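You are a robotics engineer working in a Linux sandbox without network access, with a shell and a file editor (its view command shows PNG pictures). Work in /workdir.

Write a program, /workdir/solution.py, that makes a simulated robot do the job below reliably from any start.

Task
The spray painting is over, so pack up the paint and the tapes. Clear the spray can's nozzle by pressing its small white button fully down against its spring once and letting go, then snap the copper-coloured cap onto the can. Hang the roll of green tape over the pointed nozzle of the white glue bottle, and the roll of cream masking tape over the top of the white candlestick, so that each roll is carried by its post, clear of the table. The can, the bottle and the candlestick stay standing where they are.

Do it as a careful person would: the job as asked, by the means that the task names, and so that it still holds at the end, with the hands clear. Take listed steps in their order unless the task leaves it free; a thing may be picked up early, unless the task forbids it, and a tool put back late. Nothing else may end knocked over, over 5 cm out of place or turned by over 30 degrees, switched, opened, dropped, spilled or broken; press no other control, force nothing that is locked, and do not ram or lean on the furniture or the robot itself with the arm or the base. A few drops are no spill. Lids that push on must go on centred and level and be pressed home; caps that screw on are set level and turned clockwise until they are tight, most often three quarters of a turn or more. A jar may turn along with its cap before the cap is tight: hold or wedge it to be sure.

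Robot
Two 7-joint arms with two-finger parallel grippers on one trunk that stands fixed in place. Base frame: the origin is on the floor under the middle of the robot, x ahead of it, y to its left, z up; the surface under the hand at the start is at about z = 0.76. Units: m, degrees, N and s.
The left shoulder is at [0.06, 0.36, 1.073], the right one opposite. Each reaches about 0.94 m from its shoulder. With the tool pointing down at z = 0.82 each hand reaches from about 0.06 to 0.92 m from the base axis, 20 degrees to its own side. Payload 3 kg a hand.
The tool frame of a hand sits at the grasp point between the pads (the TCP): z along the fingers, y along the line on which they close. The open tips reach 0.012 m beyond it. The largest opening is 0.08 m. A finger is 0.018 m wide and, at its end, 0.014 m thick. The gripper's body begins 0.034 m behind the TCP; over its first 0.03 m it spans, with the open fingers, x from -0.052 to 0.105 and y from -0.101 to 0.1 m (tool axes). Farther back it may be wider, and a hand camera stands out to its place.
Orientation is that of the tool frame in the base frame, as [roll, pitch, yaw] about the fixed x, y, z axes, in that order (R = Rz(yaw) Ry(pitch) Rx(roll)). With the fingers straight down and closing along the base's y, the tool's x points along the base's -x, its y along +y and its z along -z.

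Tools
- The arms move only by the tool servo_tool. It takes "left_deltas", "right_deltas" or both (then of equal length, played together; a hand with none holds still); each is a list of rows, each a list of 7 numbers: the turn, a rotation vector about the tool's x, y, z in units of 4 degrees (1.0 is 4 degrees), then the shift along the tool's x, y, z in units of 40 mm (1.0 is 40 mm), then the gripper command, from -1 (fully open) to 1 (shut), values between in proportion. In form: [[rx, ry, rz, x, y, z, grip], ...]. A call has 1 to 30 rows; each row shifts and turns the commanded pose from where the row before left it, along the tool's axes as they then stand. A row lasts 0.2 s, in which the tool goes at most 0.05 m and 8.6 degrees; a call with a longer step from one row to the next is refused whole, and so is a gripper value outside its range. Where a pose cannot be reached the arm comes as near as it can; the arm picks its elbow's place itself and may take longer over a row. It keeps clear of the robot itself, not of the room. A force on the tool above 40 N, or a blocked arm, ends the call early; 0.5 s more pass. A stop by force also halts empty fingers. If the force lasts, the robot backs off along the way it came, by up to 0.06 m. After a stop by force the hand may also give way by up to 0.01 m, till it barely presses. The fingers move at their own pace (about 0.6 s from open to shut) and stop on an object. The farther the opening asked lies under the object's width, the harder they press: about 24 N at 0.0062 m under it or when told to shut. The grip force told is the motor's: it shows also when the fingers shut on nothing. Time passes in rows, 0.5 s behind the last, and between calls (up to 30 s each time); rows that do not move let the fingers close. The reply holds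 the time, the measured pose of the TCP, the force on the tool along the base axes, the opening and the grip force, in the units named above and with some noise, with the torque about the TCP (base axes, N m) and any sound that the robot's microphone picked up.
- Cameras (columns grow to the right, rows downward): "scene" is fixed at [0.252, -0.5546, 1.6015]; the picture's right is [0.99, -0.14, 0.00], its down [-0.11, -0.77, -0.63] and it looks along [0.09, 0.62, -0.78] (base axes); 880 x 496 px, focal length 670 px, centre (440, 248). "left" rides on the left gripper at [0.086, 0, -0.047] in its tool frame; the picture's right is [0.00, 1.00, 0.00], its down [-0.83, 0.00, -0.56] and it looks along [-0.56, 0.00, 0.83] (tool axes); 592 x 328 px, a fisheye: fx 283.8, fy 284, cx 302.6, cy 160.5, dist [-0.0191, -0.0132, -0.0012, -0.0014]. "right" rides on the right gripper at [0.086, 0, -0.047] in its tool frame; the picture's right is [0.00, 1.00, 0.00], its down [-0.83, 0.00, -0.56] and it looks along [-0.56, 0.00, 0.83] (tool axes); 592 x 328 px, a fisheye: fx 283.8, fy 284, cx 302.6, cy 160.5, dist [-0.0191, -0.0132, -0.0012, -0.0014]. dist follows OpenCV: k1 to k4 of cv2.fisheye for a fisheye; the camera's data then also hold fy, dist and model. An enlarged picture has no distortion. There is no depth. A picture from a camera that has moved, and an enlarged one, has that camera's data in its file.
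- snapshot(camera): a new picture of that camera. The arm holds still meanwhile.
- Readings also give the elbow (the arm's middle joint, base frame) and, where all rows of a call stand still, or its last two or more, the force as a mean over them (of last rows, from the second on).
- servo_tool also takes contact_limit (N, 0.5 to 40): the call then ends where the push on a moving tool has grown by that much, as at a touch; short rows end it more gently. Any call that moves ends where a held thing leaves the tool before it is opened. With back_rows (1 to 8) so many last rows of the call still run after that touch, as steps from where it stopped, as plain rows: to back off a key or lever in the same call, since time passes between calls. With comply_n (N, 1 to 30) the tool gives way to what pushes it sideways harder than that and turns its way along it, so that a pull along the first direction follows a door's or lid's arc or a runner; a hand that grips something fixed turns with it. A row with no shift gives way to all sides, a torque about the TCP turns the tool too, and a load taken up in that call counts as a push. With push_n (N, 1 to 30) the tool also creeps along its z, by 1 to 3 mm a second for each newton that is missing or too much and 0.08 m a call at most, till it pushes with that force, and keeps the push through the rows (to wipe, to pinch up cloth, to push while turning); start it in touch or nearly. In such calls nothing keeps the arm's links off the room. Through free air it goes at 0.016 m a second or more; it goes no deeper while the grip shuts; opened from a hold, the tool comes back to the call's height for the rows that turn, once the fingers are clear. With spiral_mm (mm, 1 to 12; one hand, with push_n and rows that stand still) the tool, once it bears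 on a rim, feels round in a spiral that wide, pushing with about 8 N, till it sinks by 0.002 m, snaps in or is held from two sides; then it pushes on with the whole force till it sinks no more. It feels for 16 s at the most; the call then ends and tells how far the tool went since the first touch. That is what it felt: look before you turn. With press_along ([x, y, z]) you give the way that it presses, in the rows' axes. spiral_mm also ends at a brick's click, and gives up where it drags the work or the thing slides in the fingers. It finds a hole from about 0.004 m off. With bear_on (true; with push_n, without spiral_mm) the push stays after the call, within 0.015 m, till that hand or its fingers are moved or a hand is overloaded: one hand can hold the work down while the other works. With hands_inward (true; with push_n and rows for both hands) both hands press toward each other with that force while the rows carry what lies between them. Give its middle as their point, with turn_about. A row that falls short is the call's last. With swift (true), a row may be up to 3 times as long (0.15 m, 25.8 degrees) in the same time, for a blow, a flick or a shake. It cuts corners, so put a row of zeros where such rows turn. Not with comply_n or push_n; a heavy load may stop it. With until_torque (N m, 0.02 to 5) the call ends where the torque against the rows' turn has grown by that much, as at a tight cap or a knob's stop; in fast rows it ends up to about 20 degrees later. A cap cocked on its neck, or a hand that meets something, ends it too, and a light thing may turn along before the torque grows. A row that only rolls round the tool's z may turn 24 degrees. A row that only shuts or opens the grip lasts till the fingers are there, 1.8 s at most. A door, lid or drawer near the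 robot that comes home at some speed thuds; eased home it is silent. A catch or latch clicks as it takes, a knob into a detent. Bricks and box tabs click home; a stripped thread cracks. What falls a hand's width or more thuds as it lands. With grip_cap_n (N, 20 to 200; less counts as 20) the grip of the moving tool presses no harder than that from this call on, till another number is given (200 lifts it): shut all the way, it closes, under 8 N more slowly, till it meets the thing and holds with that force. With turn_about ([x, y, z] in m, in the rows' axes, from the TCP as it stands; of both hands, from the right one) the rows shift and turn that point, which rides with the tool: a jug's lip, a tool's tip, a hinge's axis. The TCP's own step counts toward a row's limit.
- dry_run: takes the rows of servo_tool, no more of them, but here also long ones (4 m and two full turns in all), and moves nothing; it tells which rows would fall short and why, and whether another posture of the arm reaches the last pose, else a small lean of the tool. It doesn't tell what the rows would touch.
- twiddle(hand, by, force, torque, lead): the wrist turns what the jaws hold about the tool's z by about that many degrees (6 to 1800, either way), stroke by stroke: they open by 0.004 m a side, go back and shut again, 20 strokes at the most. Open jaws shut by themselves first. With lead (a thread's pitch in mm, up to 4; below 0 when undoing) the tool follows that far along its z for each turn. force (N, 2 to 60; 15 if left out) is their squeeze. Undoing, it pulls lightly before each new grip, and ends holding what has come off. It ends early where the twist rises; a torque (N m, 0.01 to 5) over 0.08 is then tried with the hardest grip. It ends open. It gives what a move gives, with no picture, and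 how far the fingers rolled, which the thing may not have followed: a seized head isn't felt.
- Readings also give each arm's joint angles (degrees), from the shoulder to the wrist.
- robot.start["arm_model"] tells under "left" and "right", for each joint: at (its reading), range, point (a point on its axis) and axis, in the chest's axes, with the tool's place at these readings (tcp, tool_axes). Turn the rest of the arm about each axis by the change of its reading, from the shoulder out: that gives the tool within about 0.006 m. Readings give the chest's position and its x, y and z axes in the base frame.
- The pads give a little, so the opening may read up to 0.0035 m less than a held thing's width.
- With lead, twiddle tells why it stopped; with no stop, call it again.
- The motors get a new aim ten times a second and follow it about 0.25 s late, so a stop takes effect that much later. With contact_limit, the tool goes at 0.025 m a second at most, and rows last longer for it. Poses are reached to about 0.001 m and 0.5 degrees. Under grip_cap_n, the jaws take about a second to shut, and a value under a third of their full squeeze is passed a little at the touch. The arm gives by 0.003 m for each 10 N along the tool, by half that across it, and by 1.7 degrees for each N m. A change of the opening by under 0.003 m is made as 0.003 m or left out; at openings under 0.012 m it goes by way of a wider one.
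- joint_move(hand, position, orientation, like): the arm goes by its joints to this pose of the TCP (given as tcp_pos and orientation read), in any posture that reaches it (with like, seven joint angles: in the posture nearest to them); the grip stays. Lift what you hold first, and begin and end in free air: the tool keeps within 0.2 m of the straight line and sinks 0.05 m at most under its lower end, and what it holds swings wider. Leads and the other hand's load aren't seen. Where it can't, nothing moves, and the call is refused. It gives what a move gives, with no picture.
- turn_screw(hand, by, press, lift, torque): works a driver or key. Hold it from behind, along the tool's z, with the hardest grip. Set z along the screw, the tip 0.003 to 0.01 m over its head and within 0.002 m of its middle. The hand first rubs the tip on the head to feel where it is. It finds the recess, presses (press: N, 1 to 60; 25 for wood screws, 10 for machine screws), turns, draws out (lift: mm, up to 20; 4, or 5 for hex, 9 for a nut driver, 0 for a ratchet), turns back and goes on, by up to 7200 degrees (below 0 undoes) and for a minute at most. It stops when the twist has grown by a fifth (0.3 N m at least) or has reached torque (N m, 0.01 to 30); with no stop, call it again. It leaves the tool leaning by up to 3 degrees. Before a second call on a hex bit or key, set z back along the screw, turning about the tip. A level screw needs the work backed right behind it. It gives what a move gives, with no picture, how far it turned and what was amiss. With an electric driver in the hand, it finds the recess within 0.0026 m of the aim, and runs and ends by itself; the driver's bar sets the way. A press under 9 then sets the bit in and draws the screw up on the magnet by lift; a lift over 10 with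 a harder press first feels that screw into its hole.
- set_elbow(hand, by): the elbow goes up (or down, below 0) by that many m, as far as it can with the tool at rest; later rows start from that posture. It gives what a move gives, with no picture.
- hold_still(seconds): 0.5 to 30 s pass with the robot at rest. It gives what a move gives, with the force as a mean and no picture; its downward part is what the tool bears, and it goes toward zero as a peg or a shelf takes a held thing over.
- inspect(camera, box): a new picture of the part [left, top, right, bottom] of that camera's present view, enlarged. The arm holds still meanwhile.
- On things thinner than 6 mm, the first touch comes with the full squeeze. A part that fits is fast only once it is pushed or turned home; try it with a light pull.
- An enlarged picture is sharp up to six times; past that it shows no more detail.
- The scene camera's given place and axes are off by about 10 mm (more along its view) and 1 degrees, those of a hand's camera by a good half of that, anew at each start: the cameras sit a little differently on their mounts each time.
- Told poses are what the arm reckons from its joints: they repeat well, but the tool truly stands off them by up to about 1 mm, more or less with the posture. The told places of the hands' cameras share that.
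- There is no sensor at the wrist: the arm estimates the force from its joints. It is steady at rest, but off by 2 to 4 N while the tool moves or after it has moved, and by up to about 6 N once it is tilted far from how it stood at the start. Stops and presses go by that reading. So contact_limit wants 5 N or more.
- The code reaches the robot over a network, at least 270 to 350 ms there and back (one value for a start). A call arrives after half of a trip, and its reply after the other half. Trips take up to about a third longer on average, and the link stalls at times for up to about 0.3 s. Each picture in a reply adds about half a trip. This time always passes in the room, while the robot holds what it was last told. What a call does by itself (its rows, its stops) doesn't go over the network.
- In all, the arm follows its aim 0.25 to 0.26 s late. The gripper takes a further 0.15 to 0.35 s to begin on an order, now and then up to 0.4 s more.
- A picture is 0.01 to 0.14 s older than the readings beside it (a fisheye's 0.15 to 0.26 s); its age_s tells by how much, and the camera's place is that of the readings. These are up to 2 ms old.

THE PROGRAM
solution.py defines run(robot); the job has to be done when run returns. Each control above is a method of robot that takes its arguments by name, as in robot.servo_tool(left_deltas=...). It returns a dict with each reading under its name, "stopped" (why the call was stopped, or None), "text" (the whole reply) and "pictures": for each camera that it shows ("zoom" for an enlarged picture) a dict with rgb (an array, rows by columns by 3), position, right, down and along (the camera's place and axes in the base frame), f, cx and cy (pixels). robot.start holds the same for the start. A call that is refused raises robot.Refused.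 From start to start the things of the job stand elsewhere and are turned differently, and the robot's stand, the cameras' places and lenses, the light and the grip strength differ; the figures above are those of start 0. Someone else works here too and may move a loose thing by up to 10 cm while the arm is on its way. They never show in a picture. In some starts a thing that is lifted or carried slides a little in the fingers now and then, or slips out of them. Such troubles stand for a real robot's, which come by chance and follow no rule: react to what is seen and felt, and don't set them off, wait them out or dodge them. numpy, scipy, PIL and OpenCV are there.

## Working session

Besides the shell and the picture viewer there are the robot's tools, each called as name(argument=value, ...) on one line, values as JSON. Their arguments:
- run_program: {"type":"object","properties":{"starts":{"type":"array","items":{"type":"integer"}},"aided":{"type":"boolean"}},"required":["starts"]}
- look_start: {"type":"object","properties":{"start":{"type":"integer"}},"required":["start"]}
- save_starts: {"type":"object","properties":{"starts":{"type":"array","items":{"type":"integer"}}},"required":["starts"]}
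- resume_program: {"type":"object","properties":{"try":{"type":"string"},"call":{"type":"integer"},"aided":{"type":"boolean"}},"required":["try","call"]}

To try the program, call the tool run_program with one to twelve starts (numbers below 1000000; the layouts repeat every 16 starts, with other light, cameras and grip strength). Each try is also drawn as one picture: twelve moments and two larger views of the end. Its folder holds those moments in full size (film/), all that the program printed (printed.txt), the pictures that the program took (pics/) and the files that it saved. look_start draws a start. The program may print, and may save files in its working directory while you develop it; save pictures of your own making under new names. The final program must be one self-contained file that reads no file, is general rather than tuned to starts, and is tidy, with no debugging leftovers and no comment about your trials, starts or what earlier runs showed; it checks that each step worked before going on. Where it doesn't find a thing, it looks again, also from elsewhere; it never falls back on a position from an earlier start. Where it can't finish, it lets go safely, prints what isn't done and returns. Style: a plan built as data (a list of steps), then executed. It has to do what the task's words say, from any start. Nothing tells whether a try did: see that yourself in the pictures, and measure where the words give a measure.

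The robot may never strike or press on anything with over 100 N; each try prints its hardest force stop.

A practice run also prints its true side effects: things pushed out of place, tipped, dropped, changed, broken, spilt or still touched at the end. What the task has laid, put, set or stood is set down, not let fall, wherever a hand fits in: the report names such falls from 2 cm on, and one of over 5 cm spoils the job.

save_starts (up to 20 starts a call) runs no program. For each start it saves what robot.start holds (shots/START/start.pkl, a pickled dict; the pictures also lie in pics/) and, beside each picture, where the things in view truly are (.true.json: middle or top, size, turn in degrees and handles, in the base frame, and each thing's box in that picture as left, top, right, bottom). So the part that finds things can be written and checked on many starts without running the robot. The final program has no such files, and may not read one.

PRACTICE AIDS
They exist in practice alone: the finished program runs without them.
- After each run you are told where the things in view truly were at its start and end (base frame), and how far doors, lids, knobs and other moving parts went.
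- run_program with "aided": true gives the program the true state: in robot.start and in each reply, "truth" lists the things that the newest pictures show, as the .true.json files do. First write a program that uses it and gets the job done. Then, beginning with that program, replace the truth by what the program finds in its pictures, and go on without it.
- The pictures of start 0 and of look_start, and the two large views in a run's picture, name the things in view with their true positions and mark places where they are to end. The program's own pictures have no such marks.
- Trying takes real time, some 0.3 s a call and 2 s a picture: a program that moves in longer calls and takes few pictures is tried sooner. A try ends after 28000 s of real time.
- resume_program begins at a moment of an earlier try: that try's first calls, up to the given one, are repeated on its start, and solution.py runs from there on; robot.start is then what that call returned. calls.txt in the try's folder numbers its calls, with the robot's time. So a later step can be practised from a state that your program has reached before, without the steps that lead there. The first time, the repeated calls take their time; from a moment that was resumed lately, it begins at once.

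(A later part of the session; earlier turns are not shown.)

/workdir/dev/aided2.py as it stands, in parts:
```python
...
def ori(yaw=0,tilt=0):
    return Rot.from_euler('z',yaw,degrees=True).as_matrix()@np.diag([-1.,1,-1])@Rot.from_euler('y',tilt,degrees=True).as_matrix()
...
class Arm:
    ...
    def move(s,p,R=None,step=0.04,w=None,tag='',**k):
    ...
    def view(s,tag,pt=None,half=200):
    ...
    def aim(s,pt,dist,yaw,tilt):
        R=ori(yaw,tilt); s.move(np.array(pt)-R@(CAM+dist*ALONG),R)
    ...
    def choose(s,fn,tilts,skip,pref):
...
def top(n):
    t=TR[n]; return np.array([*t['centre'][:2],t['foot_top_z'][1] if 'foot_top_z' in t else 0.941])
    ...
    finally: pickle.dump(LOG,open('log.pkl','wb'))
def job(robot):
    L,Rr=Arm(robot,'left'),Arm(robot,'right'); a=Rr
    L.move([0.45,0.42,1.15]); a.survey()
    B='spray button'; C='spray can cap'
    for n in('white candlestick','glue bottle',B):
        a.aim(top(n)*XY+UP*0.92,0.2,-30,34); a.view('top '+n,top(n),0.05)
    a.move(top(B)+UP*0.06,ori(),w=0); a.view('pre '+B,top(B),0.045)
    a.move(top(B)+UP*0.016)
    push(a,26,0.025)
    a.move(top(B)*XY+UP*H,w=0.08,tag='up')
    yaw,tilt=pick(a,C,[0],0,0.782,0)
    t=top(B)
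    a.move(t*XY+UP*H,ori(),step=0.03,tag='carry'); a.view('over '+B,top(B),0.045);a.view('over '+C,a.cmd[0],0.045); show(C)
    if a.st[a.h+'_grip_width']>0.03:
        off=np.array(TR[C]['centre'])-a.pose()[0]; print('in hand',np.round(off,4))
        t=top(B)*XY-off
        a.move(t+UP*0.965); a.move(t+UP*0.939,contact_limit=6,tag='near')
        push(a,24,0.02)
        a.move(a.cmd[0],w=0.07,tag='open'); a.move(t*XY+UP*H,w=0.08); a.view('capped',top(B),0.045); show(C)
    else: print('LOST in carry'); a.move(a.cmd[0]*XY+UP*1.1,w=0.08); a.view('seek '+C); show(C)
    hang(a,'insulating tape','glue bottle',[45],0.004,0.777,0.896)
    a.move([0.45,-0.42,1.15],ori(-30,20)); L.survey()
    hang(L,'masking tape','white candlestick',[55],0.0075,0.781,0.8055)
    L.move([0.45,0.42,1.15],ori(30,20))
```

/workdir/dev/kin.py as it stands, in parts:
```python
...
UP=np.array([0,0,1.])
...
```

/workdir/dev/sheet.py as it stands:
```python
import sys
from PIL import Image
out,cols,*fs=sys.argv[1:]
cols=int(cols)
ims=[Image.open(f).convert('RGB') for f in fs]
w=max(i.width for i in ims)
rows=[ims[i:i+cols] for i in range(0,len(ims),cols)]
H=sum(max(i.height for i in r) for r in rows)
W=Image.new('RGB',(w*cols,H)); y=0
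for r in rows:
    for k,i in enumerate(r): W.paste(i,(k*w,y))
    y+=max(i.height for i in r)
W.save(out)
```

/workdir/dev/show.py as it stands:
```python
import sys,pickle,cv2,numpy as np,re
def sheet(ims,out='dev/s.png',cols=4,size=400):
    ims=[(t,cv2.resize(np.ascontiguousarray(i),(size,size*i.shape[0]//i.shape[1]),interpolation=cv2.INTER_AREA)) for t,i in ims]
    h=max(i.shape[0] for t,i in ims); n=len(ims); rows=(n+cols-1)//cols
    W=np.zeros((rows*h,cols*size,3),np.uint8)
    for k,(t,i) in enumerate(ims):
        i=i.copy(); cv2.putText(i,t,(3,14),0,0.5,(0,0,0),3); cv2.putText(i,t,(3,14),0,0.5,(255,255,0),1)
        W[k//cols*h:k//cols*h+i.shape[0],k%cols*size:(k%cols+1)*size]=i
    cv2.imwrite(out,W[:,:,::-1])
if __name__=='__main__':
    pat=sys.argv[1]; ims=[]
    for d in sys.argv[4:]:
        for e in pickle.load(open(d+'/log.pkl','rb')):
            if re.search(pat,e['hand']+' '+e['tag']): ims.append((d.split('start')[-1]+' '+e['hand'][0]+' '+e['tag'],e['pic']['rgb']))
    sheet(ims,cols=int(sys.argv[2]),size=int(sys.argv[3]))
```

run_program(starts=[2,3,4,5,6,7,8,9,10,11,12,13], aided=true)

```text
start 2: the program ran to its end; ended at 157 s after 110 calls; force stops 0; side effects: none; picture: runs/007_start2/film.png
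truly, at the start (base frame, m): spray button middle [0.487, -0.054, 0.934], slid to -0.0 (shut 0.0, open 0.003); copper spray can middle [0.487, -0.054, 0.842], turned -161.0 degrees; insulating tape middle [0.346, -0.277, 0.769], turned -73.0 degrees; glue bottle middle [0.528, -0.187, 0.847], turned -56.0 degrees; masking tape middle [0.412, 0.102, 0.772], turned 78.0 degrees; white candlestick middle [0.524, 0.084, 0.813], turned -85.0 degrees; gem middle [0.682, 0.193, 0.767], turned -83.0 degrees; glue stick middle [0.666, 0.135, 0.764], turned -85.0 degrees; glue stick middle [0.671, 0.102, 0.764], turned -95.0 degrees; gem middle [0.726, 0.194, 0.767], turned -85.0 degrees; gem middle [0.683, 0.24, 0.767], turned -126.0 degrees; glue stick middle [0.67, 0.079, 0.764], turned -94.0 degrees; gem tray middle [0.705, 0.24, 0.766], turned -90.0 degrees; gem middle [0.731, 0.238, 0.767], turned -125.0 degrees; glue stick middle [0.667, 0.057, 0.764], turned -91.0 degrees; gem middle [0.679, 0.286, 0.767], turned -168.0 degrees
truly, at the end (base frame, m): spray button middle [0.488, -0.053, 0.934], slid to -0.0 (shut 0.0, open 0.003); copper spray can middle [0.488, -0.053, 0.842], turned -161.0 degrees; insulating tape middle [0.528, -0.186, 0.89], turned -90.0 degrees; glue bottle middle [0.528, -0.187, 0.847], turned -56.0 degrees; masking tape middle [0.525, 0.084, 0.798], turned 31.0 degrees; white candlestick middle [0.525, 0.085, 0.813], turned -85.0 degrees; cake stand middle [0.614, 0.621, 0.875], turned -90.0 degrees; bead trim middle [0.546, 0.503, 0.772]; sponge middle [0.62, -0.46, 0.776]; spray can cap middle [0.488, -0.053, 0.935], turned -90.0 degrees
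truly, parts that move: spray button slides from 0 (shut) to 3 (open) mm: -0 at the start, -0 to 3 on the way, -0 at the end

start 3: the program ran to its end; ended at 171 s after 123 calls; force stops 0; side effects: none; picture: runs/007_start3/film.png
truly, at the start (base frame, m): spray button middle [0.409, 0.042, 0.934], slid to -0.0 (shut 0.0, open 0.003); copper spray can middle [0.409, 0.042, 0.842], turned 162.0 degrees; insulating tape middle [0.311, -0.094, 0.769], turned -149.0 degrees; glue bottle middle [0.547, -0.183, 0.847], turned 16.0 degrees; masking tape middle [0.377, 0.292, 0.772], turned 135.0 degrees; white candlestick middle [0.47, 0.15, 0.813], turned -90.0 degrees; gem middle [0.632, 0.293, 0.767], turned -83.0 degrees; glue stick middle [0.616, 0.235, 0.764], turned -85.0 degrees; gem middle [0.633, 0.34, 0.767], turned -126.0 degrees; glue stick middle [0.621, 0.202, 0.764], turned -95.0 degrees; glue stick middle [0.62, 0.179, 0.764], turned -94.0 degrees; gem middle [0.676, 0.294, 0.767], turned -85.0 degrees; gem tray middle [0.655, 0.34, 0.766], turned -90.0 degrees; gem middle [0.629, 0.386, 0.767], turned -168.0 degrees; glue stick middle [0.618, 0.157, 0.764], turned -91.0 degrees; gem middle [0.681, 0.338, 0.767], turned -125.0 degrees
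truly, at the end (base frame, m): spray button middle [0.409, 0.043, 0.934], slid to -0.0 (shut 0.0, open 0.003); copper spray can middle [0.409, 0.043, 0.842], turned 162.0 degrees; insulating tape middle [0.547, -0.183, 0.89], turned -156.0 degrees; glue bottle middle [0.547, -0.183, 0.847], turned 16.0 degrees; masking tape middle [0.47, 0.151, 0.798], turned 135.0 degrees; white candlestick middle [0.47, 0.15, 0.813], turned -90.0 degrees; sponge middle [0.57, -0.36, 0.776]; cake stand middle [0.564, 0.721, 0.875], turned -90.0 degrees; bead trim middle [0.496, 0.603, 0.772]; gem middle [0.629, 0.386, 0.767], turned -168.0 degrees; gem middle [0.633, 0.34, 0.767], turned -126.0 degrees; spray can cap middle [0.409, 0.043, 0.935], turned -60.0 degrees; gem middle [0.632, 0.293, 0.767], turned -83.0 degrees; gem tray middle [0.655, 0.34, 0.766], turned -90.0 degrees; gem middle [0.677, 0.386, 0.767], turned -168.0 degrees; polishing cloth middle [0.643, -0.532, 0.761], its own corners [[0.533, -0.439, 0.762], [0.548, -0.636, 0.761], [0.746, -0.622, 0.761], [0.731, -0.425, 0.762]], 100% lying open
truly, parts that move: spray button slides from 0 (shut) to 3 (open) mm: -0 at the start, -0 to 3 on the way, -0 at the end

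start 4: the program ran to its end; ended at 178 s after 122 calls; force stops 0; side effects: none; picture: runs/007_start4/film.png
truly, at the start (base frame, m): spray button middle [0.544, -0.022, 0.934], slid to -0.0 (shut 0.0, open 0.003); copper spray can middle [0.544, -0.022, 0.842], turned 137.0 degrees; insulating tape middle [0.496, -0.208, 0.769], turned 67.0 degrees; glue bottle middle [0.621, -0.145, 0.847], turned 97.0 degrees; masking tape middle [0.489, 0.231, 0.772], turned 179.0 degrees; white candlestick middle [0.581, 0.099, 0.813], turned -97.0 degrees
truly, at the end (base frame, m): spray button middle [0.544, -0.021, 0.934], slid to -0.0 (shut 0.0, open 0.003); copper spray can middle [0.544, -0.021, 0.842], turned 136.0 degrees; insulating tape middle [0.622, -0.145, 0.89], turned 66.0 degrees; glue bottle middle [0.621, -0.145, 0.847], turned 97.0 degrees; masking tape middle [0.582, 0.1, 0.798], turned 180.0 degrees; white candlestick middle [0.582, 0.101, 0.813], turned -97.0 degrees; cake stand middle [0.664, 0.671, 0.875], turned -90.0 degrees; bead trim middle [0.596, 0.553, 0.772]; sponge middle [0.67, -0.41, 0.776]
truly, parts that move: spray button slides from 0 (shut) to 3 (open) mm: -0 at the start, -0 to 3 on the way, -0 at the end

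start 5: the program ran to its end; ended at 169 s after 115 calls; force stops 0; side effects: none; picture: runs/007_start5/film.png
truly, at the start (base frame, m): spray button middle [0.432, -0.087, 0.934], slid to -0.0 (shut 0.0, open 0.003); copper spray can middle [0.432, -0.087, 0.842], turned 94.0 degrees; insulating tape middle [0.375, -0.23, 0.769], turned 157.0 degrees; glue bottle middle [0.549, -0.303, 0.847], turned -73.0 degrees; masking tape middle [0.33, 0.15, 0.772], turned -90.0 degrees; white candlestick middle [0.47, 0.1, 0.813], turned -90.0 degrees; sponge middle [0.57, -0.41, 0.776]; glaze pot middle [0.73, -0.35, 0.778], turned -90.0 degrees; teaspoon middle [0.72, -0.21, 0.767], turned -10.0 degrees; lid middle [0.86, -0.22, 0.839], turned -90.0 degrees
truly, at the end (base frame, m): spray button middle [0.435, -0.087, 0.934], slid to -0.0 (shut 0.0, open 0.003); copper spray can middle [0.435, -0.087, 0.842], turned 95.0 degrees; insulating tape middle [0.549, -0.303, 0.89], turned 144.0 degrees; glue bottle middle [0.549, -0.303, 0.847], turned -73.0 degrees; masking tape middle [0.47, 0.1, 0.798], turned -90.0 degrees; white candlestick middle [0.47, 0.1, 0.813], turned -90.0 degrees; cake stand middle [0.564, 0.671, 0.875], turned -90.0 degrees; spray can cap middle [0.435, -0.087, 0.935], turned -180.0 degrees; sponge middle [0.57, -0.41, 0.776]; bead trim middle [0.496, 0.554, 0.772]; gem middle [0.629, 0.337, 0.767], turned -168.0 degrees; gem middle [0.633, 0.29, 0.767], turned -126.0 degrees
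truly, parts that move: spray button slides from 0 (shut) to 3 (open) mm: -0 at the start, -0 to 3 on the way, -0 at the end

start 6: the program ran to its end; ended at 166 s after 109 calls; force stops 0; side effects: none; picture: runs/007_start6/film.png
truly, at the start (base frame, m): spray button middle [0.457, -0.052, 0.934], slid to -0.0 (shut 0.0, open 0.003); copper spray can middle [0.457, -0.052, 0.842], turned -24.0 degrees; insulating tape middle [0.336, -0.105, 0.769], turned 65.0 degrees; glue bottle middle [0.556, -0.096, 0.847], turned -32.0 degrees; masking tape middle [0.347, 0.255, 0.772], turned -61.0 degrees; white candlestick middle [0.546, 0.16, 0.813], turned 103.0 degrees; gem middle [0.682, 0.293, 0.767], turned -83.0 degrees; glue stick middle [0.666, 0.235, 0.764], turned -85.0 degrees; gem middle [0.683, 0.34, 0.767], turned -126.0 degrees; gem middle [0.726, 0.294, 0.767], turned -85.0 degrees; glue stick middle [0.671, 0.202, 0.764], turned -95.0 degrees; gem tray middle [0.705, 0.34, 0.766], turned -90.0 degrees; gem middle [0.731, 0.338, 0.767], turned -125.0 degrees; glue stick middle [0.67, 0.179, 0.764], turned -94.0 degrees; gem middle [0.679, 0.386, 0.767], turned -168.0 degrees; glue stick middle [0.668, 0.157, 0.764], turned -91.0 degrees
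truly, at the end (base frame, m): copper spray can middle [0.458, -0.052, 0.842], turned -24.0 degrees; insulating tape middle [0.556, -0.096, 0.89], turned 64.0 degrees; glue bottle middle [0.556, -0.096, 0.847], turned -32.0 degrees; masking tape middle [0.545, 0.161, 0.798], turned -46.0 degrees; white candlestick middle [0.545, 0.161, 0.813], turned 103.0 degrees; sponge middle [0.62, -0.36, 0.776]; spray can cap middle [0.458, -0.052, 0.935], turned -90.0 degrees; bead trim middle [0.546, 0.603, 0.772]; cake stand middle [0.614, 0.721, 0.875], turned -90.0 degrees; gem middle [0.679, 0.386, 0.767], turned -168.0 degrees
truly, parts that move: spray button slides from 0 (shut) to 3 (open) mm: -0 at the start, -0 to 3 on the way, -0 at the end

start 7: the program ran to its end; ended at 155 s after 104 calls; force stops 0; side effects: none; picture: runs/007_start7/film.png
truly, at the start (base frame, m): spray button middle [0.46, -0.159, 0.934], slid to -0.0 (shut 0.0, open 0.003); copper spray can middle [0.46, -0.159, 0.842], turned 129.0 degrees; insulating tape middle [0.28, -0.215, 0.769], turned 81.0 degrees; glue bottle middle [0.528, -0.339, 0.847], turned -87.0 degrees; masking tape middle [0.282, 0.085, 0.772], turned -86.0 degrees; white candlestick middle [0.537, 0.062, 0.813], turned -65.0 degrees; sponge middle [0.62, -0.46, 0.776]; glue stick middle [0.671, 0.102, 0.764], turned -95.0 degrees; glue stick middle [0.666, 0.135, 0.764], turned -85.0 degrees; glue stick middle [0.67, 0.079, 0.764], turned -94.0 degrees; glue stick middle [0.667, 0.057, 0.764], turned -91.0 degrees; glue stick middle [0.667, 0.036, 0.764], turned -88.0 degrees; gem middle [0.682, 0.193, 0.767], turned -83.0 degrees
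truly, at the end (base frame, m): spray button middle [0.46, -0.159, 0.934], slid to -0.0 (shut 0.0, open 0.003); copper spray can middle [0.46, -0.159, 0.842], turned 129.0 degrees; insulating tape middle [0.419, -0.336, 0.769], turned -14.0 degrees; glue bottle middle [0.528, -0.339, 0.847], turned -87.0 degrees; masking tape middle [0.537, 0.063, 0.798], turned -59.0 degrees; white candlestick middle [0.537, 0.063, 0.813], turned -65.0 degrees; spray can cap middle [0.46, -0.159, 0.935], turned 180.0 degrees; cake stand middle [0.614, 0.621, 0.875], turned -90.0 degrees; bead trim middle [0.546, 0.503, 0.772]; sponge middle [0.62, -0.46, 0.776]
truly, parts that move: spray button slides from 0 (shut) to 3 (open) mm: -0 at the start, -0 to 3 on the way, -0 at the end

start 8: the program ran to its end; ended at 160 s after 112 calls; force stops 0; side effects: none; picture: runs/007_start8/film.png
truly, at the start (base frame, m): spray button middle [0.452, 0.045, 0.934], slid to -0.0 (shut 0.0, open 0.003); copper spray can middle [0.452, 0.045, 0.842], turned 151.0 degrees; insulating tape middle [0.358, -0.139, 0.769], turned 120.0 degrees; glue bottle middle [0.549, -0.084, 0.847], turned 137.0 degrees; masking tape middle [0.395, 0.306, 0.772], turned -20.0 degrees; white candlestick middle [0.52, 0.15, 0.813], turned -90.0 degrees; round mirror middle [0.61, 0.02, 0.761], turned -90.0 degrees; teaspoon middle [0.77, -0.16, 0.767], turned -10.0 degrees; sponge middle [0.62, -0.36, 0.776]; lid middle [0.91, -0.17, 0.839], turned -90.0 degrees; glass plate middle [0.78, -0.01, 0.769], turned -90.0 degrees; price sticker middle [0.78, -0.01, 0.765], turned -75.0 degrees; glaze pot middle [0.78, -0.3, 0.778], turned -90.0 degrees
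truly, at the end (base frame, m): spray button middle [0.452, 0.045, 0.934], slid to -0.0 (shut 0.0, open 0.003); copper spray can middle [0.452, 0.045, 0.842], turned 151.0 degrees; insulating tape middle [0.549, -0.084, 0.89], turned 104.0 degrees; glue bottle middle [0.549, -0.084, 0.847], turned 137.0 degrees; masking tape middle [0.52, 0.15, 0.798], turned -20.0 degrees; white candlestick middle [0.52, 0.15, 0.813], turned -90.0 degrees; sponge middle [0.62, -0.36, 0.776]; spray can cap middle [0.452, 0.045, 0.935], turned -60.0 degrees; bead trim middle [0.546, 0.603, 0.772]; cake stand middle [0.614, 0.721, 0.875], turned -90.0 degrees; gem middle [0.679, 0.386, 0.767], turned -168.0 degrees
truly, parts that move: spray button slides from 0 (shut) to 3 (open) mm: -0 at the start, -0 to 3 on the way, -0 at the end

start 9: the program ran to its end; ended at 165 s after 111 calls; force stops 0; side effects: none; picture: runs/007_start9/film.png
truly, at the start (base frame, m): spray button middle [0.439, 0.017, 0.934], slid to -0.0 (shut 0.0, open 0.003); copper spray can middle [0.439, 0.017, 0.842], turned 113.0 degrees; insulating tape middle [0.346, -0.075, 0.769], turned -100.0 degrees; glue bottle middle [0.565, -0.12, 0.847], turned -89.0 degrees; masking tape middle [0.307, 0.289, 0.772], turned 77.0 degrees; white candlestick middle [0.536, 0.162, 0.813], turned -89.0 degrees; lid middle [0.91, -0.17, 0.839], turned -90.0 degrees; teaspoon middle [0.77, -0.16, 0.767], turned -10.0 degrees; round mirror middle [0.61, 0.02, 0.761], turned -90.0 degrees; glass plate middle [0.78, -0.01, 0.769], turned -90.0 degrees; price sticker middle [0.78, -0.01, 0.765], turned -75.0 degrees
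truly, at the end (base frame, m): spray button middle [0.44, 0.017, 0.934], slid to -0.0 (shut 0.0, open 0.003); copper spray can middle [0.44, 0.017, 0.842], turned 114.0 degrees; insulating tape middle [0.565, -0.12, 0.89], turned -99.0 degrees; glue bottle middle [0.565, -0.12, 0.847], turned -89.0 degrees; masking tape middle [0.536, 0.162, 0.798], turned 107.0 degrees; white candlestick middle [0.536, 0.162, 0.813], turned -89.0 degrees; sponge middle [0.62, -0.36, 0.776]; bead trim middle [0.546, 0.604, 0.772]; cake stand middle [0.614, 0.721, 0.875], turned -90.0 degrees; gem middle [0.679, 0.387, 0.767], turned -168.0 degrees
truly, parts that move: spray button slides from 0 (shut) to 3 (open) mm: -0 at the start, -0 to 3 on the way, -0 at the end

start 10: the program ran to its end; ended at 164 s after 112 calls; force stops 0; side effects: none; picture: runs/007_start10/film.png
truly, at the start (base frame, m): spray button middle [0.548, -0.072, 0.934], slid to -0.0 (shut 0.0, open 0.003); copper spray can middle [0.548, -0.072, 0.842], turned 21.0 degrees; insulating tape middle [0.329, -0.238, 0.769], turned 159.0 degrees; glue bottle middle [0.606, -0.26, 0.847], turned -10.0 degrees; masking tape middle [0.442, 0.13, 0.772], turned -32.0 degrees; white candlestick middle [0.57, 0.1, 0.813], turned -90.0 degrees; sponge middle [0.67, -0.41, 0.776]; glaze pot middle [0.83, -0.35, 0.778], turned -90.0 degrees
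truly, at the end (base frame, m): spray button middle [0.55, -0.072, 0.934], slid to -0.0 (shut 0.0, open 0.003); copper spray can middle [0.55, -0.072, 0.842], turned 21.0 degrees; insulating tape middle [0.606, -0.26, 0.89], turned 129.0 degrees; glue bottle middle [0.606, -0.26, 0.847], turned -10.0 degrees; masking tape middle [0.57, 0.101, 0.798], turned -47.0 degrees; white candlestick middle [0.57, 0.1, 0.813], turned -90.0 degrees; spray can cap middle [0.55, -0.072, 0.935], turned -90.0 degrees; cake stand middle [0.664, 0.671, 0.875], turned -90.0 degrees; bead trim middle [0.596, 0.553, 0.772]; sponge middle [0.67, -0.41, 0.776]
truly, parts that move: spray button slides from 0 (shut) to 3 (open) mm: -0 at the start, -0 to 3 on the way, -0 at the end

start 11: the program ran to its end; ended at 166 s after 110 calls; force stops 0; side effects: none; picture: runs/007_start11/film.png
truly, at the start (base frame, m): spray button middle [0.38, -0.001, 0.934], slid to -0.0 (shut 0.0, open 0.003); copper spray can middle [0.38, -0.001, 0.842], turned -122.0 degrees; insulating tape middle [0.339, -0.115, 0.769], turned -143.0 degrees; glue bottle middle [0.523, -0.17, 0.847], turned 10.0 degrees; masking tape middle [0.323, 0.26, 0.772], turned 159.0 degrees; white candlestick middle [0.494, 0.122, 0.813], turned -75.0 degrees; gem middle [0.632, 0.243, 0.767], turned -83.0 degrees; glue stick middle [0.616, 0.185, 0.764], turned -85.0 degrees; gem middle [0.633, 0.29, 0.767], turned -126.0 degrees; glue stick middle [0.621, 0.152, 0.764], turned -95.0 degrees; gem middle [0.676, 0.244, 0.767], turned -85.0 degrees; glue stick middle [0.62, 0.129, 0.764], turned -94.0 degrees; gem middle [0.629, 0.336, 0.767], turned -168.0 degrees; gem tray middle [0.655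, 0.29, 0.766], turned -90.0 degrees; glue stick middle [0.618, 0.107, 0.764], turned -91.0 degrees; gem middle [0.681, 0.288, 0.767], turned -125.0 degrees
truly, at the end (base frame, m): spray button middle [0.38, -0.001, 0.934], slid to -0.0 (shut 0.0, open 0.003); copper spray can middle [0.38, -0.001, 0.842], turned -122.0 degrees; insulating tape middle [0.523, -0.169, 0.89], turned -143.0 degrees; glue bottle middle [0.523, -0.17, 0.847], turned 10.0 degrees; masking tape middle [0.494, 0.122, 0.798], turned 173.0 degrees; white candlestick middle [0.494, 0.122, 0.813], turned -75.0 degrees; cake stand middle [0.564, 0.671, 0.875], turned -90.0 degrees; sponge middle [0.57, -0.41, 0.776]; bead trim middle [0.496, 0.553, 0.772]; gem middle [0.629, 0.336, 0.767], turned -168.0 degrees; gem middle [0.633, 0.29, 0.767], turned -126.0 degrees
truly, parts that move: spray button slides from 0 (shut) to 3 (open) mm: -0 at the start, -0 to 3 on the way, -0 at the end

start 12: the program ran to its end; ended at 166 s after 119 calls; force stops 0; side effects: none; picture: runs/007_start12/film.png
truly, at the start (base frame, m): spray button middle [0.481, -0.135, 0.934], slid to -0.0 (shut 0.0, open 0.003); copper spray can middle [0.481, -0.135, 0.842], turned 29.0 degrees; insulating tape middle [0.366, -0.21, 0.769], turned -98.0 degrees; glue bottle middle [0.589, -0.311, 0.847], turned 89.0 degrees; masking tape middle [0.453, 0.171, 0.772], turned 116.0 degrees; white candlestick middle [0.543, 0.039, 0.813], turned -97.0 degrees; spray can cap middle [0.35, -0.06, 0.777], turned -90.0 degrees
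truly, at the end (base frame, m): spray button middle [0.48, -0.134, 0.934], slid to -0.0 (shut 0.0, open 0.003); copper spray can middle [0.48, -0.134, 0.842], turned 29.0 degrees; insulating tape middle [0.41, -0.245, 0.769], turned -85.0 degrees; glue bottle middle [0.589, -0.311, 0.847], turned 89.0 degrees; masking tape middle [0.543, 0.04, 0.798], turned 120.0 degrees; white candlestick middle [0.543, 0.04, 0.813], turned -97.0 degrees; spray can cap middle [0.48, -0.134, 0.935], turned -104.0 degrees; cake stand middle [0.614, 0.621, 0.875], turned -90.0 degrees; bead trim middle [0.546, 0.504, 0.772]; sponge middle [0.62, -0.46, 0.776]
truly, parts that move: spray button slides from 0 (shut) to 3 (open) mm: -0 at the start, -0 to 3 on the way, -0 at the end

start 13: the program ran to its end; ended at 150 s after 103 calls; force stops 0; side effects: spray can/cap is still touched; picture: runs/007_start13/film.png
truly, at the start (base frame, m): spray button middle [0.434, -0.092, 0.934], slid to -0.0 (shut 0.0, open 0.003); copper spray can middle [0.434, -0.092, 0.842], turned 91.0 degrees; insulating tape middle [0.319, -0.251, 0.769], turned 157.0 degrees; glue bottle middle [0.532, -0.167, 0.847], turned -53.0 degrees; masking tape middle [0.336, 0.217, 0.772], turned 144.0 degrees; white candlestick middle [0.482, 0.095, 0.813], turned 179.0 degrees; glass candlestick middle [0.8, 0.18, 0.813], turned -90.0 degrees; glue stick middle [0.621, 0.152, 0.764], turned -95.0 degrees; glue stick middle [0.616, 0.185, 0.764], turned -85.0 degrees; glue stick middle [0.62, 0.129, 0.764], turned -94.0 degrees; gem middle [0.676, 0.244, 0.767], turned -85.0 degrees; gem middle [0.632, 0.243, 0.767], turned -83.0 degrees; glue stick middle [0.618, 0.107,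 0.764], turned -91.0 degrees; glue stick middle [0.617, 0.086, 0.764], turned -88.0 degrees
truly, at the end (base frame, m): spray button middle [0.434, -0.092, 0.934], slid to -0.0 (shut 0.0, open 0.003); copper spray can middle [0.434, -0.092, 0.842], turned 91.0 degrees; insulating tape middle [0.532, -0.167, 0.89], turned 128.0 degrees; glue bottle middle [0.532, -0.167, 0.847], turned -53.0 degrees; masking tape middle [0.482, 0.095, 0.798], turned 156.0 degrees; white candlestick middle [0.482, 0.095, 0.813], turned 179.0 degrees; cake stand middle [0.564, 0.671, 0.875], turned -90.0 degrees; sponge middle [0.57, -0.41, 0.776]; bead trim middle [0.496, 0.553, 0.772]; gem middle [0.629, 0.336, 0.767], turned -168.0 degrees; gem middle [0.633, 0.29, 0.767], turned -126.0 degrees
truly, parts that move: spray button slides from 0 (shut) to 3 (open) mm: -0 at the start, -0 to 3 on the way, -0 at the end
```

```bash
cd /workdir; for s in 2 3 4 5 6 7 8 9 10 11 12 13; do echo "== $s"; grep -E "MOVED|LOST|in hand|stopped" runs/007_start$s/dbg.txt | grep -v thread | cut -c1-150 | tr '\n' ';' | sed 's/in hand//g; s/  */ /g'; echo; done; for s in 7 12 13; do echo == $s; grep -B7 -A3 LOST runs/007_start$s/dbg.txt | cut -c1-170; done
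```

```text
== 2
 [-0.0001 -0.0008 -0.0046]; [-0.0005 -0.0005 -0.0051]; [-0.0028 0.0036 -0.0075]; [-0.0008 0.0037 -0.0116]; [ 0.0038 -0.0068 -0.0099]; [-0.002 -0.0082 -0.009 ];
== 3
 [ 0.001 -0.0001 -0.0051]; [ 0.0005 -0.0002 -0.0059];80.3 right lift at [ 0.3126 -0.0974 0.8169] err [-0.4 0.1 -0.1] 0.45 F [-1.2, 2.9, -0.5] w 0.048 0.0 stopped in row 3 (right hand): the held thing l; [-0.0022 0.0031 -0.251 ];LOST insulating tape; [-0.0024 0.0036 -0.0068]; [-0.0012 0.0044 -0.0064]; [-0.0025 -0.0074 -0.009 ]; [-0.0019 -0.0077 -0.0092];
== 4
 [ 0.0008 -0.0005 -0.0053]; [ 0.0005 -0.0007 -0.005 ]; [-0.0013 0.0042 -0.0083]; [-0.0019 0.0045 -0.0078];133.6 left lift at [0.4903 0.2378 0.8204] err [-0.6 -0.4 -0.6] 0.43 F [0.2, -0.4, -1.5] w 0.0 20.3 stopped in row 3 (left hand): the held thing left t;LOST masking tape; [-0.0012 -0.0064 -0.0096]; [-0.0023 -0.0071 -0.0097];
== 5
 [ 0.0005 -0.0008 -0.0048]; [-0.0005 -0.0002 -0.0049];MOVED pre insulating tape [ 0.375 -0.23 0.779] [ 0.34 -0.283 0.779]; [-0.0019 0.0031 -0.0076]; [-0.0006 0.0035 -0.008 ]; [-0.002 -0.0073 -0.0095]; [-0.0015 -0.0073 -0.0084];
== 6
 [ 0.0006 0.0002 -0.0053]; [ 0.0002 -0.0007 -0.0052]; [-0.0009 0.0031 -0.0079]; [-0.0007 0.0038 -0.0067]; [-0.0043 -0.0066 -0.0085]; [-0.0016 -0.0071 -0.0092];
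== 7
 [-0.0002 0.0003 -0.0055]; [-0.0008 0.0012 -0.0058]; [-0.0005 -0.0037 -0.0073];92.1 right carry at [ 0.4362 -0.344 1.0196] err [-120.3 101.3 -0.4] 71.72 F [0.7, 0.0, -0.9] w 0.0 0.0 stopped in row 14 (right hand): the held t;LOST in carry; [-0.0067 -0.0066 -0.0105]; [-0.0017 -0.009 -0.0109];
== 8
 [ 0.0015 -0.0009 -0.006 ]; [ 0.0013 -0.0004 -0.0049]; [-0.0027 0.0048 -0.0083]; [-0.0008 0.0049 -0.0077]; [-0.0018 -0.0074 -0.0092]; [-0.0022 -0.0071 -0.0092];
== 9
 [ 0.0008 0. -0.0056]; [ 0.0006 0. -0.0058]; [-0.0008 0.0051 -0.0071]; [-0.0011 0.0043 -0.0063]; [-0.0043 -0.0045 -0.01 ]; [-0.0016 -0.0057 -0.0091];
== 10
 [ 0.0004 -0.0002 -0.0063]; [ 0. 0.0005 -0.0054]; [-0.0026 0.0019 -0.0078]; [-0.0007 0.0033 -0.0081]; [ 0.0001 -0.0077 -0.0099]; [-0.0017 -0.0072 -0.0093];
== 11
 [ 0.0004 -0.0005 -0.0051]; [ 0.0011 0.0008 -0.005 ]; [-0.0017 0.0043 -0.0089]; [-0.0009 0.0038 -0.007 ]; [-0.0037 -0.0067 -0.009 ]; [-0.0021 -0.0076 -0.0088];
== 12
 [ 0.0007 0.0004 -0.0051]; [ 0.0007 -0.0004 -0.0046]; [-0.0011 0.0037 -0.007 ];89.4 right carry at [ 0.4431 -0.2754 1.0207] err [-174.4 141.9 0.7] 0.31 F [0.3, -1.5, 1.9] w 0.0 25.3 stopped in row 4 (right hand): the held th;LOST in carry;126.1 left up at [0.454 0.1794 0.9375] err [ -0.9 1.2 -82.5] 0.17 F [-0.1, 1.6, -3.0] w 0.0 24.7 stopped in row 5 (left hand): the held thing left ; [-0.003 -0.0074 -0.1655];LOST masking tape; [-0.0018 -0.0078 -0.0099]; [-0.0021 -0.0079 -0.0111];
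== 13
55.2 right up at [ 0.3005 -0.0092 1.0196] err [ 0.5 0.8 -0.4] 0.14 F [0.5, -1.5, -1.0] w 0.031 0.1 stopped in row 7 (right hand): the held thing lef; [-0.3085 0.0172 -0.2546];LOST in carry; [-0.0031 0.0025 -0.0064]; [-0.0008 0.003 -0.0065]; [-0.0047 -0.0077 -0.0098]; [-0.0027 -0.0084 -0.0096];
== 7
    insulating tape [0.279, -0.215, 1.012] 0 [1.003, 1.022]
in hand [-0.0005 -0.0037 -0.0073]
choose [ 1.0000e+00 -7.5000e+01  4.5000e+01  2.6224e+01  7.3000e-02] [-15.  15.   4. 129.  43.  66.  35.]
92.1 right carry at [ 0.4362 -0.344   1.0196] err [-120.3  101.3   -0.4] 71.72 F [0.7, 0.0, -0.9] w 0.0 0.0 stopped in row 14 (right hand): the held thing left the tool; 
94.9 right over at [ 0.5297 -0.3426  0.9759] err [0.7 0.3 0.9] 0.13 F [0.0, -0.4, 0.1] w 0.0 22.3  [] 
    insulating tape [0.419, -0.336, 0.769] 0 [0.76, 0.779]
    glue bottle [0.528, -0.339, 0.847] 0 [0.76, 0.935]
LOST in carry
    insulating tape [0.419, -0.336, 0.769] 0 [0.76, 0.779]
choose [ 0.94  45.    55.    19.389  0.076] [ 31.  22.  -1. 147.  69.  58.  12.]
124.9 left down J at [0.2874 0.0902 0.7812] err [ 0.1 -0.1  0.2] 0.25 F [-0.8, -1.5, -0.7] w 0.0799 0.0  [] [28.0, 22.4, 1.8, 147.5, 68.2, 57.7, 11.6]
== 12
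    insulating tape [0.366, -0.21, 1.013] 0 [1.003, 1.022]
in hand [-0.0011  0.0037 -0.007 ]
choose [  1.    -75.     45.     22.645   0.085] [ -5.  23.  -2. 118.  46.  69.  39.]
89.4 right carry at [ 0.4431 -0.2754  1.0207] err [-174.4  141.9    0.7] 0.31 F [0.3, -1.5, 1.9] w 0.0 25.3 stopped in row 4 (right hand): the held thing left the tool; t
92.0 right over at [ 0.5897 -0.3149  0.9757] err [-0.3 -0.   0.7] 0.15 F [-0.2, -1.1, 2.8] w 0.0 25.2  [] 
    insulating tape [0.41, -0.245, 0.769] 0 [0.76, 0.779]
    glue bottle [0.589, -0.311, 0.847] 0 [0.76, 0.935]
LOST in carry
    insulating tape [0.41, -0.245, 0.769] 0 [0.76, 0.779]
choose [ 1.    75.    55.    23.653  0.075] [ 33.  30. -25. 136.  80.  69.  16.]
119.7 left down J at [0.4541 0.1787 0.7814] err [-0.8  0.5  0.4] 0.23 F [-0.7, 1.6, -0.5] w 0.08 0.1  [] [30.8, 29.7, -22.5, 136.3, 79.6, 67.9, 16.6]
122.3 left grip at [0.4541 0.1786 0.7815] err [-0.8  0.4  0.5] 0.18 F [-0.6, 1.7, -0.6] w 0.0695 31.7  [] 
123.7 left lift at [0.4537 0.1785 0.821 ] err [-1.2  0.3 -0. ] 0.18 F [-0.3, 1.2, -3.2] w 0.0695 31.8  [] 
    masking tape [0.452, 0.171, 0.812] 0 [0.799, 0.824]
126.1 left up at [0.454  0.1794 0.9375] err [ -0.9   1.2 -82.5] 0.17 F [-0.1, 1.6, -3.0] w 0.0 24.7 stopped in row 5 (left hand): the held thing left the tool; the comman
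    masking tape [0.451, 0.172, 0.772] 0 [0.76, 0.784]
in hand [-0.003  -0.0074 -0.1655]
LOST masking tape
    masking tape [0.451, 0.172, 0.772] 0 [0.76, 0.784]
choose [ 1.    75.    55.    30.032  0.077] [ 30.  30. -22. 136.  80.  68.  16.]
135.8 left down J at [0.4531 0.1793 0.7815] err [0.2 0.1 0.5] 0.18 F [0.9, 0.9, -0.7] w 0.08 0.1  [] [29.6, 29.4, -21.3, 136.4, 79.3, 67.3, 16.5]
== 13
52.4 right lift at [ 0.301  -0.0099  0.8219] err [ 1.   0.1 -0.1] 0.0 F [0.9, 0.5, -0.8] w 0.0408 23.1  [] 
    spray can cap [0.302, -0.01, 0.818] 0 [0.801, 0.835]
55.2 right up at [ 0.3005 -0.0092  1.0196] err [ 0.5  0.8 -0.4] 0.14 F [0.5, -1.5, -1.0] w 0.031 0.1 stopped in row 7 (right hand): the held thing left the tool; the comm
    spray can cap [-0.008, 0.008, 0.765] 151 [0.736, 0.794]
in hand [-0.3085  0.0172 -0.2546]
59.1 right carry at [ 0.4339 -0.0917  1.0197] err [-0.1  0.3 -0.3] 0.17 F [0.9, -0.4, 0.7] w 0.0 17.7  [] 
    spray can cap [-0.008, 0.008, 0.765] 151 [0.736, 0.794]
LOST in carry
    spray can cap [-0.008, 0.008, 0.765] 151 [0.736, 0.794]
choose [  0.94  -45.     45.     16.02    0.065] [  3.  17.   4. 154.  44.  50.  10.]
70.5 right down J at [ 0.3216 -0.2535  0.7763] err [-0.2  0.3 -0.7] 0.08 F [0.7, 3.5, 0.5] w 0.08 0.1  [] [2.8, 17.2, 3.6, 153.9, 44.5, 50.1, 9.8]
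```

```bash
cd /workdir; ls runs/007_start13/film; python3 dev/show.py 'spray can cap|over spray' 4 400 runs/007_start13; cp dev/s.png dev/s1.png; python3 dev/sheet.py dev/s.png 1 dev/s1.png runs/007_start13/film/11*.png
```

```text
00_0s.png
01_10s.png
02_24s.png
03_36s.png
04_49s.png
05_61s.png
06_81s.png
07_95s.png
08_107s.png
09_121s.png
10_140s.png
11_150s.png
```

View /workdir/dev/s.png

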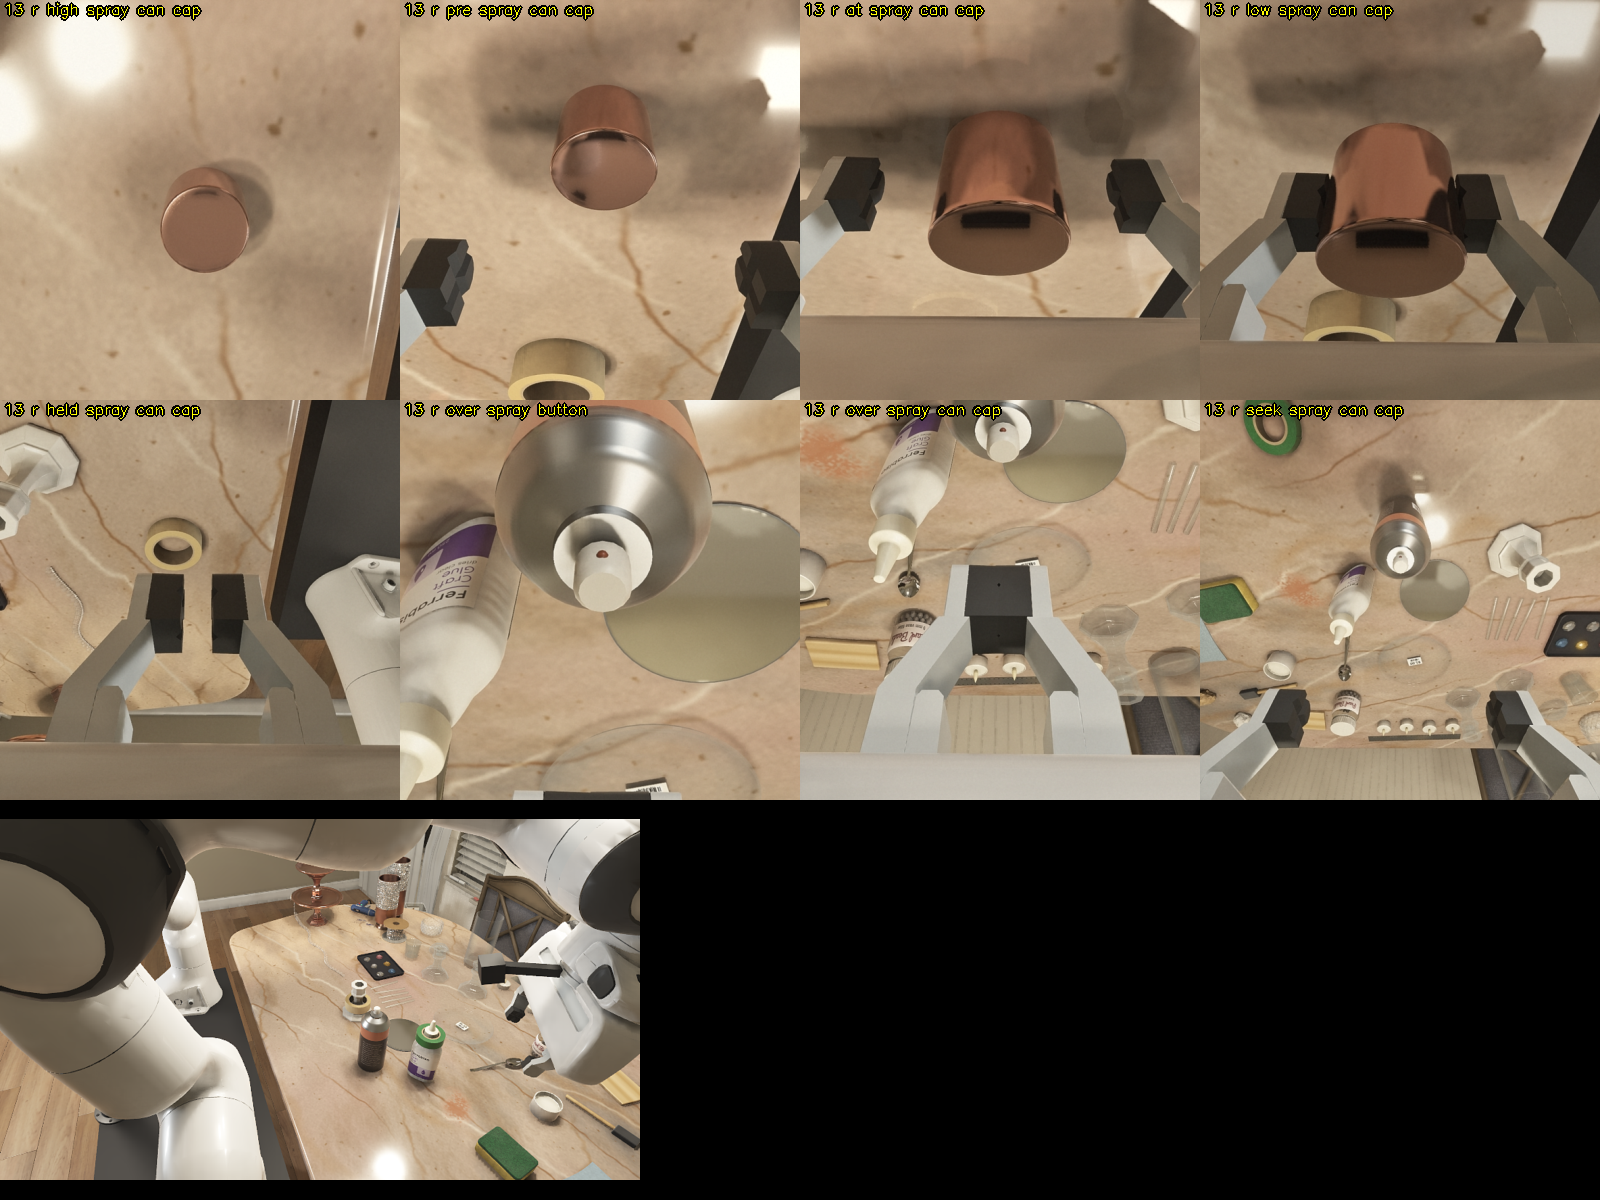

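```bash
cd /workdir; python3 - <<'E'
a=open('dev/aided2.py').read()
a=a[:a.index('def job(robot)')]+'''
def job(robot):
    L,a=Arm(robot,'left'),Arm(robot,'right'); C='spray can cap'
    L.move([0.45,0.42,1.15]); a.aim([0.4,0,0.76],0.45,0,34); a.view('s')
    rng=np.random.default_rng(int(abs(robot.start['right_tcp_pos'][0])*1e4))
    for h in [0.04,0.08,0.12,0.16,0.2,0.2,0.2,0.24,0.24,0.24]:
        c=top(C)
        if TR[C]['tilt']>5 or abs(c[2]-0.794)>0.003: break
        yaw,tilt=a.choose(lambda y,t:[(c*XY+UP*z,ori(y,t)) for z in(H,0.782)],[0],[],rng.uniform(-30,90))
        a.move(c*XY+UP*H,ori(yaw),w=0.08); a.view('x',c,0.1); c=top(C)
        a.move(c*XY+UP*0.782); a.move(a.cmd[0],w=0)
        a.move(c*XY+UP*(0.782+h),step=0.03)
        a.move(a.cmd[0]+rng.normal(0,0.004,3),w=0.06)
        a.move(a.cmd[0]*XY+UP*H,w=0.08); a.aim([0.33,0,0.76],0.45,0,34); a.view('drop%.2f'%h); 
        print('DROP',h,c,TR[C])
'''
open('solution.py','w').write(a)
E
```

```text
(no output)
```

run_program(starts=[4,10,12,14], aided=true)

```text
start 4: the program ran to its end; ended at 51 s after 30 calls; force stops 0; side effects: none; picture: runs/008_start4/film.png
truly, at the start (base frame, m): spray button middle [0.544, -0.022, 0.934], slid to -0.0 (shut 0.0, open 0.003); copper spray can middle [0.544, -0.022, 0.842], turned 137.0 degrees; insulating tape middle [0.496, -0.208, 0.769], turned 67.0 degrees; glue bottle middle [0.621, -0.145, 0.847], turned 97.0 degrees; masking tape middle [0.489, 0.231, 0.772], turned 179.0 degrees; white candlestick middle [0.581, 0.099, 0.813], turned -97.0 degrees
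truly, at the end (base frame, m): spray button middle [0.544, -0.022, 0.934], slid to -0.0 (shut 0.0, open 0.003); copper spray can middle [0.544, -0.022, 0.842], turned 137.0 degrees; insulating tape middle [0.496, -0.208, 0.769], turned 67.0 degrees; glue bottle middle [0.621, -0.145, 0.847], turned 97.0 degrees; masking tape middle [0.489, 0.231, 0.772], turned 179.0 degrees; white candlestick middle [0.581, 0.099, 0.813], turned -97.0 degrees; spray can cap middle [0.445, 0.039, 0.777], turned -13.0 degrees; cake stand middle [0.664, 0.671, 0.875], turned -90.0 degrees; bead trim middle [0.596, 0.553, 0.772]
truly, parts that move: spray button slides from 0 (shut) to 3 (open) mm: -0 at the start, -0 to -0 on the way, -0 at the end

start 10: the program ran to its end; ended at 156 s after 93 calls; force stops 0; side effects: none; picture: runs/008_start10/film.png
truly, at the start (base frame, m): spray button middle [0.548, -0.072, 0.934], slid to -0.0 (shut 0.0, open 0.003); copper spray can middle [0.548, -0.072, 0.842], turned 21.0 degrees; insulating tape middle [0.329, -0.238, 0.769], turned 159.0 degrees; glue bottle middle [0.606, -0.26, 0.847], turned -10.0 degrees; masking tape middle [0.442, 0.13, 0.772], turned -32.0 degrees; white candlestick middle [0.57, 0.1, 0.813], turned -90.0 degrees; sponge middle [0.67, -0.41, 0.776]; glaze pot middle [0.83, -0.35, 0.778], turned -90.0 degrees
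truly, at the end (base frame, m): 
truly, parts that move: spray button slides from 0 (shut) to 3 (open) mm: -0 at the start, -0 to -0 on the way, -0 at the end

start 12: the program ran to its end; ended at 165 s after 93 calls; force stops 0; side effects: spray can/cap was dropped, not set down; picture: runs/008_start12/film.png
truly, at the start (base frame, m): spray button middle [0.481, -0.135, 0.934], slid to -0.0 (shut 0.0, open 0.003); copper spray can middle [0.481, -0.135, 0.842], turned 29.0 degrees; insulating tape middle [0.366, -0.21, 0.769], turned -98.0 degrees; glue bottle middle [0.589, -0.311, 0.847], turned 89.0 degrees; masking tape middle [0.453, 0.171, 0.772], turned 116.0 degrees; white candlestick middle [0.543, 0.039, 0.813], turned -97.0 degrees; spray can cap middle [0.35, -0.06, 0.777], turned -90.0 degrees
truly, at the end (base frame, m): 
truly, parts that move: spray button slides from 0 (shut) to 3 (open) mm: -0 at the start, -0 to -0 on the way, -0 at the end

start 14: the program ran to its end; ended at 161 s after 93 calls; force stops 1, the hardest at 59 N; side effects: none; picture: runs/008_start14/film.png
truly, at the start (base frame, m): spray button middle [0.413, -0.117, 0.934], slid to -0.0 (shut 0.0, open 0.003); copper spray can middle [0.413, -0.117, 0.842], turned -90.0 degrees; insulating tape middle [0.344, -0.295, 0.769], turned -116.0 degrees; glue bottle middle [0.524, -0.294, 0.847], turned -58.0 degrees; masking tape middle [0.307, 0.162, 0.772], turned -89.0 degrees; white candlestick middle [0.52, 0.1, 0.813], turned -90.0 degrees
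truly, at the end (base frame, m): spray button middle [0.413, -0.117, 0.934], slid to -0.0 (shut 0.0, open 0.003); copper spray can middle [0.413, -0.117, 0.842], turned -90.0 degrees; insulating tape middle [0.344, -0.295, 0.769], turned -116.0 degrees; glue bottle middle [0.524, -0.294, 0.847], turned -58.0 degrees; masking tape middle [0.307, 0.162, 0.772], turned -89.0 degrees; white candlestick middle [0.52, 0.1, 0.813], turned -90.0 degrees; spray can cap middle [0.398, -0.05, 0.777], turned 168.0 degrees; cake stand middle [0.614, 0.671, 0.875], turned -90.0 degrees; bead trim middle [0.546, 0.553, 0.772]; round mirror middle [0.61, -0.03, 0.761], turned -90.0 degrees
truly, parts that move: spray button slides from 0 (shut) to 3 (open) mm: -0 at the start, -0 to -0 on the way, -0 at the end
```

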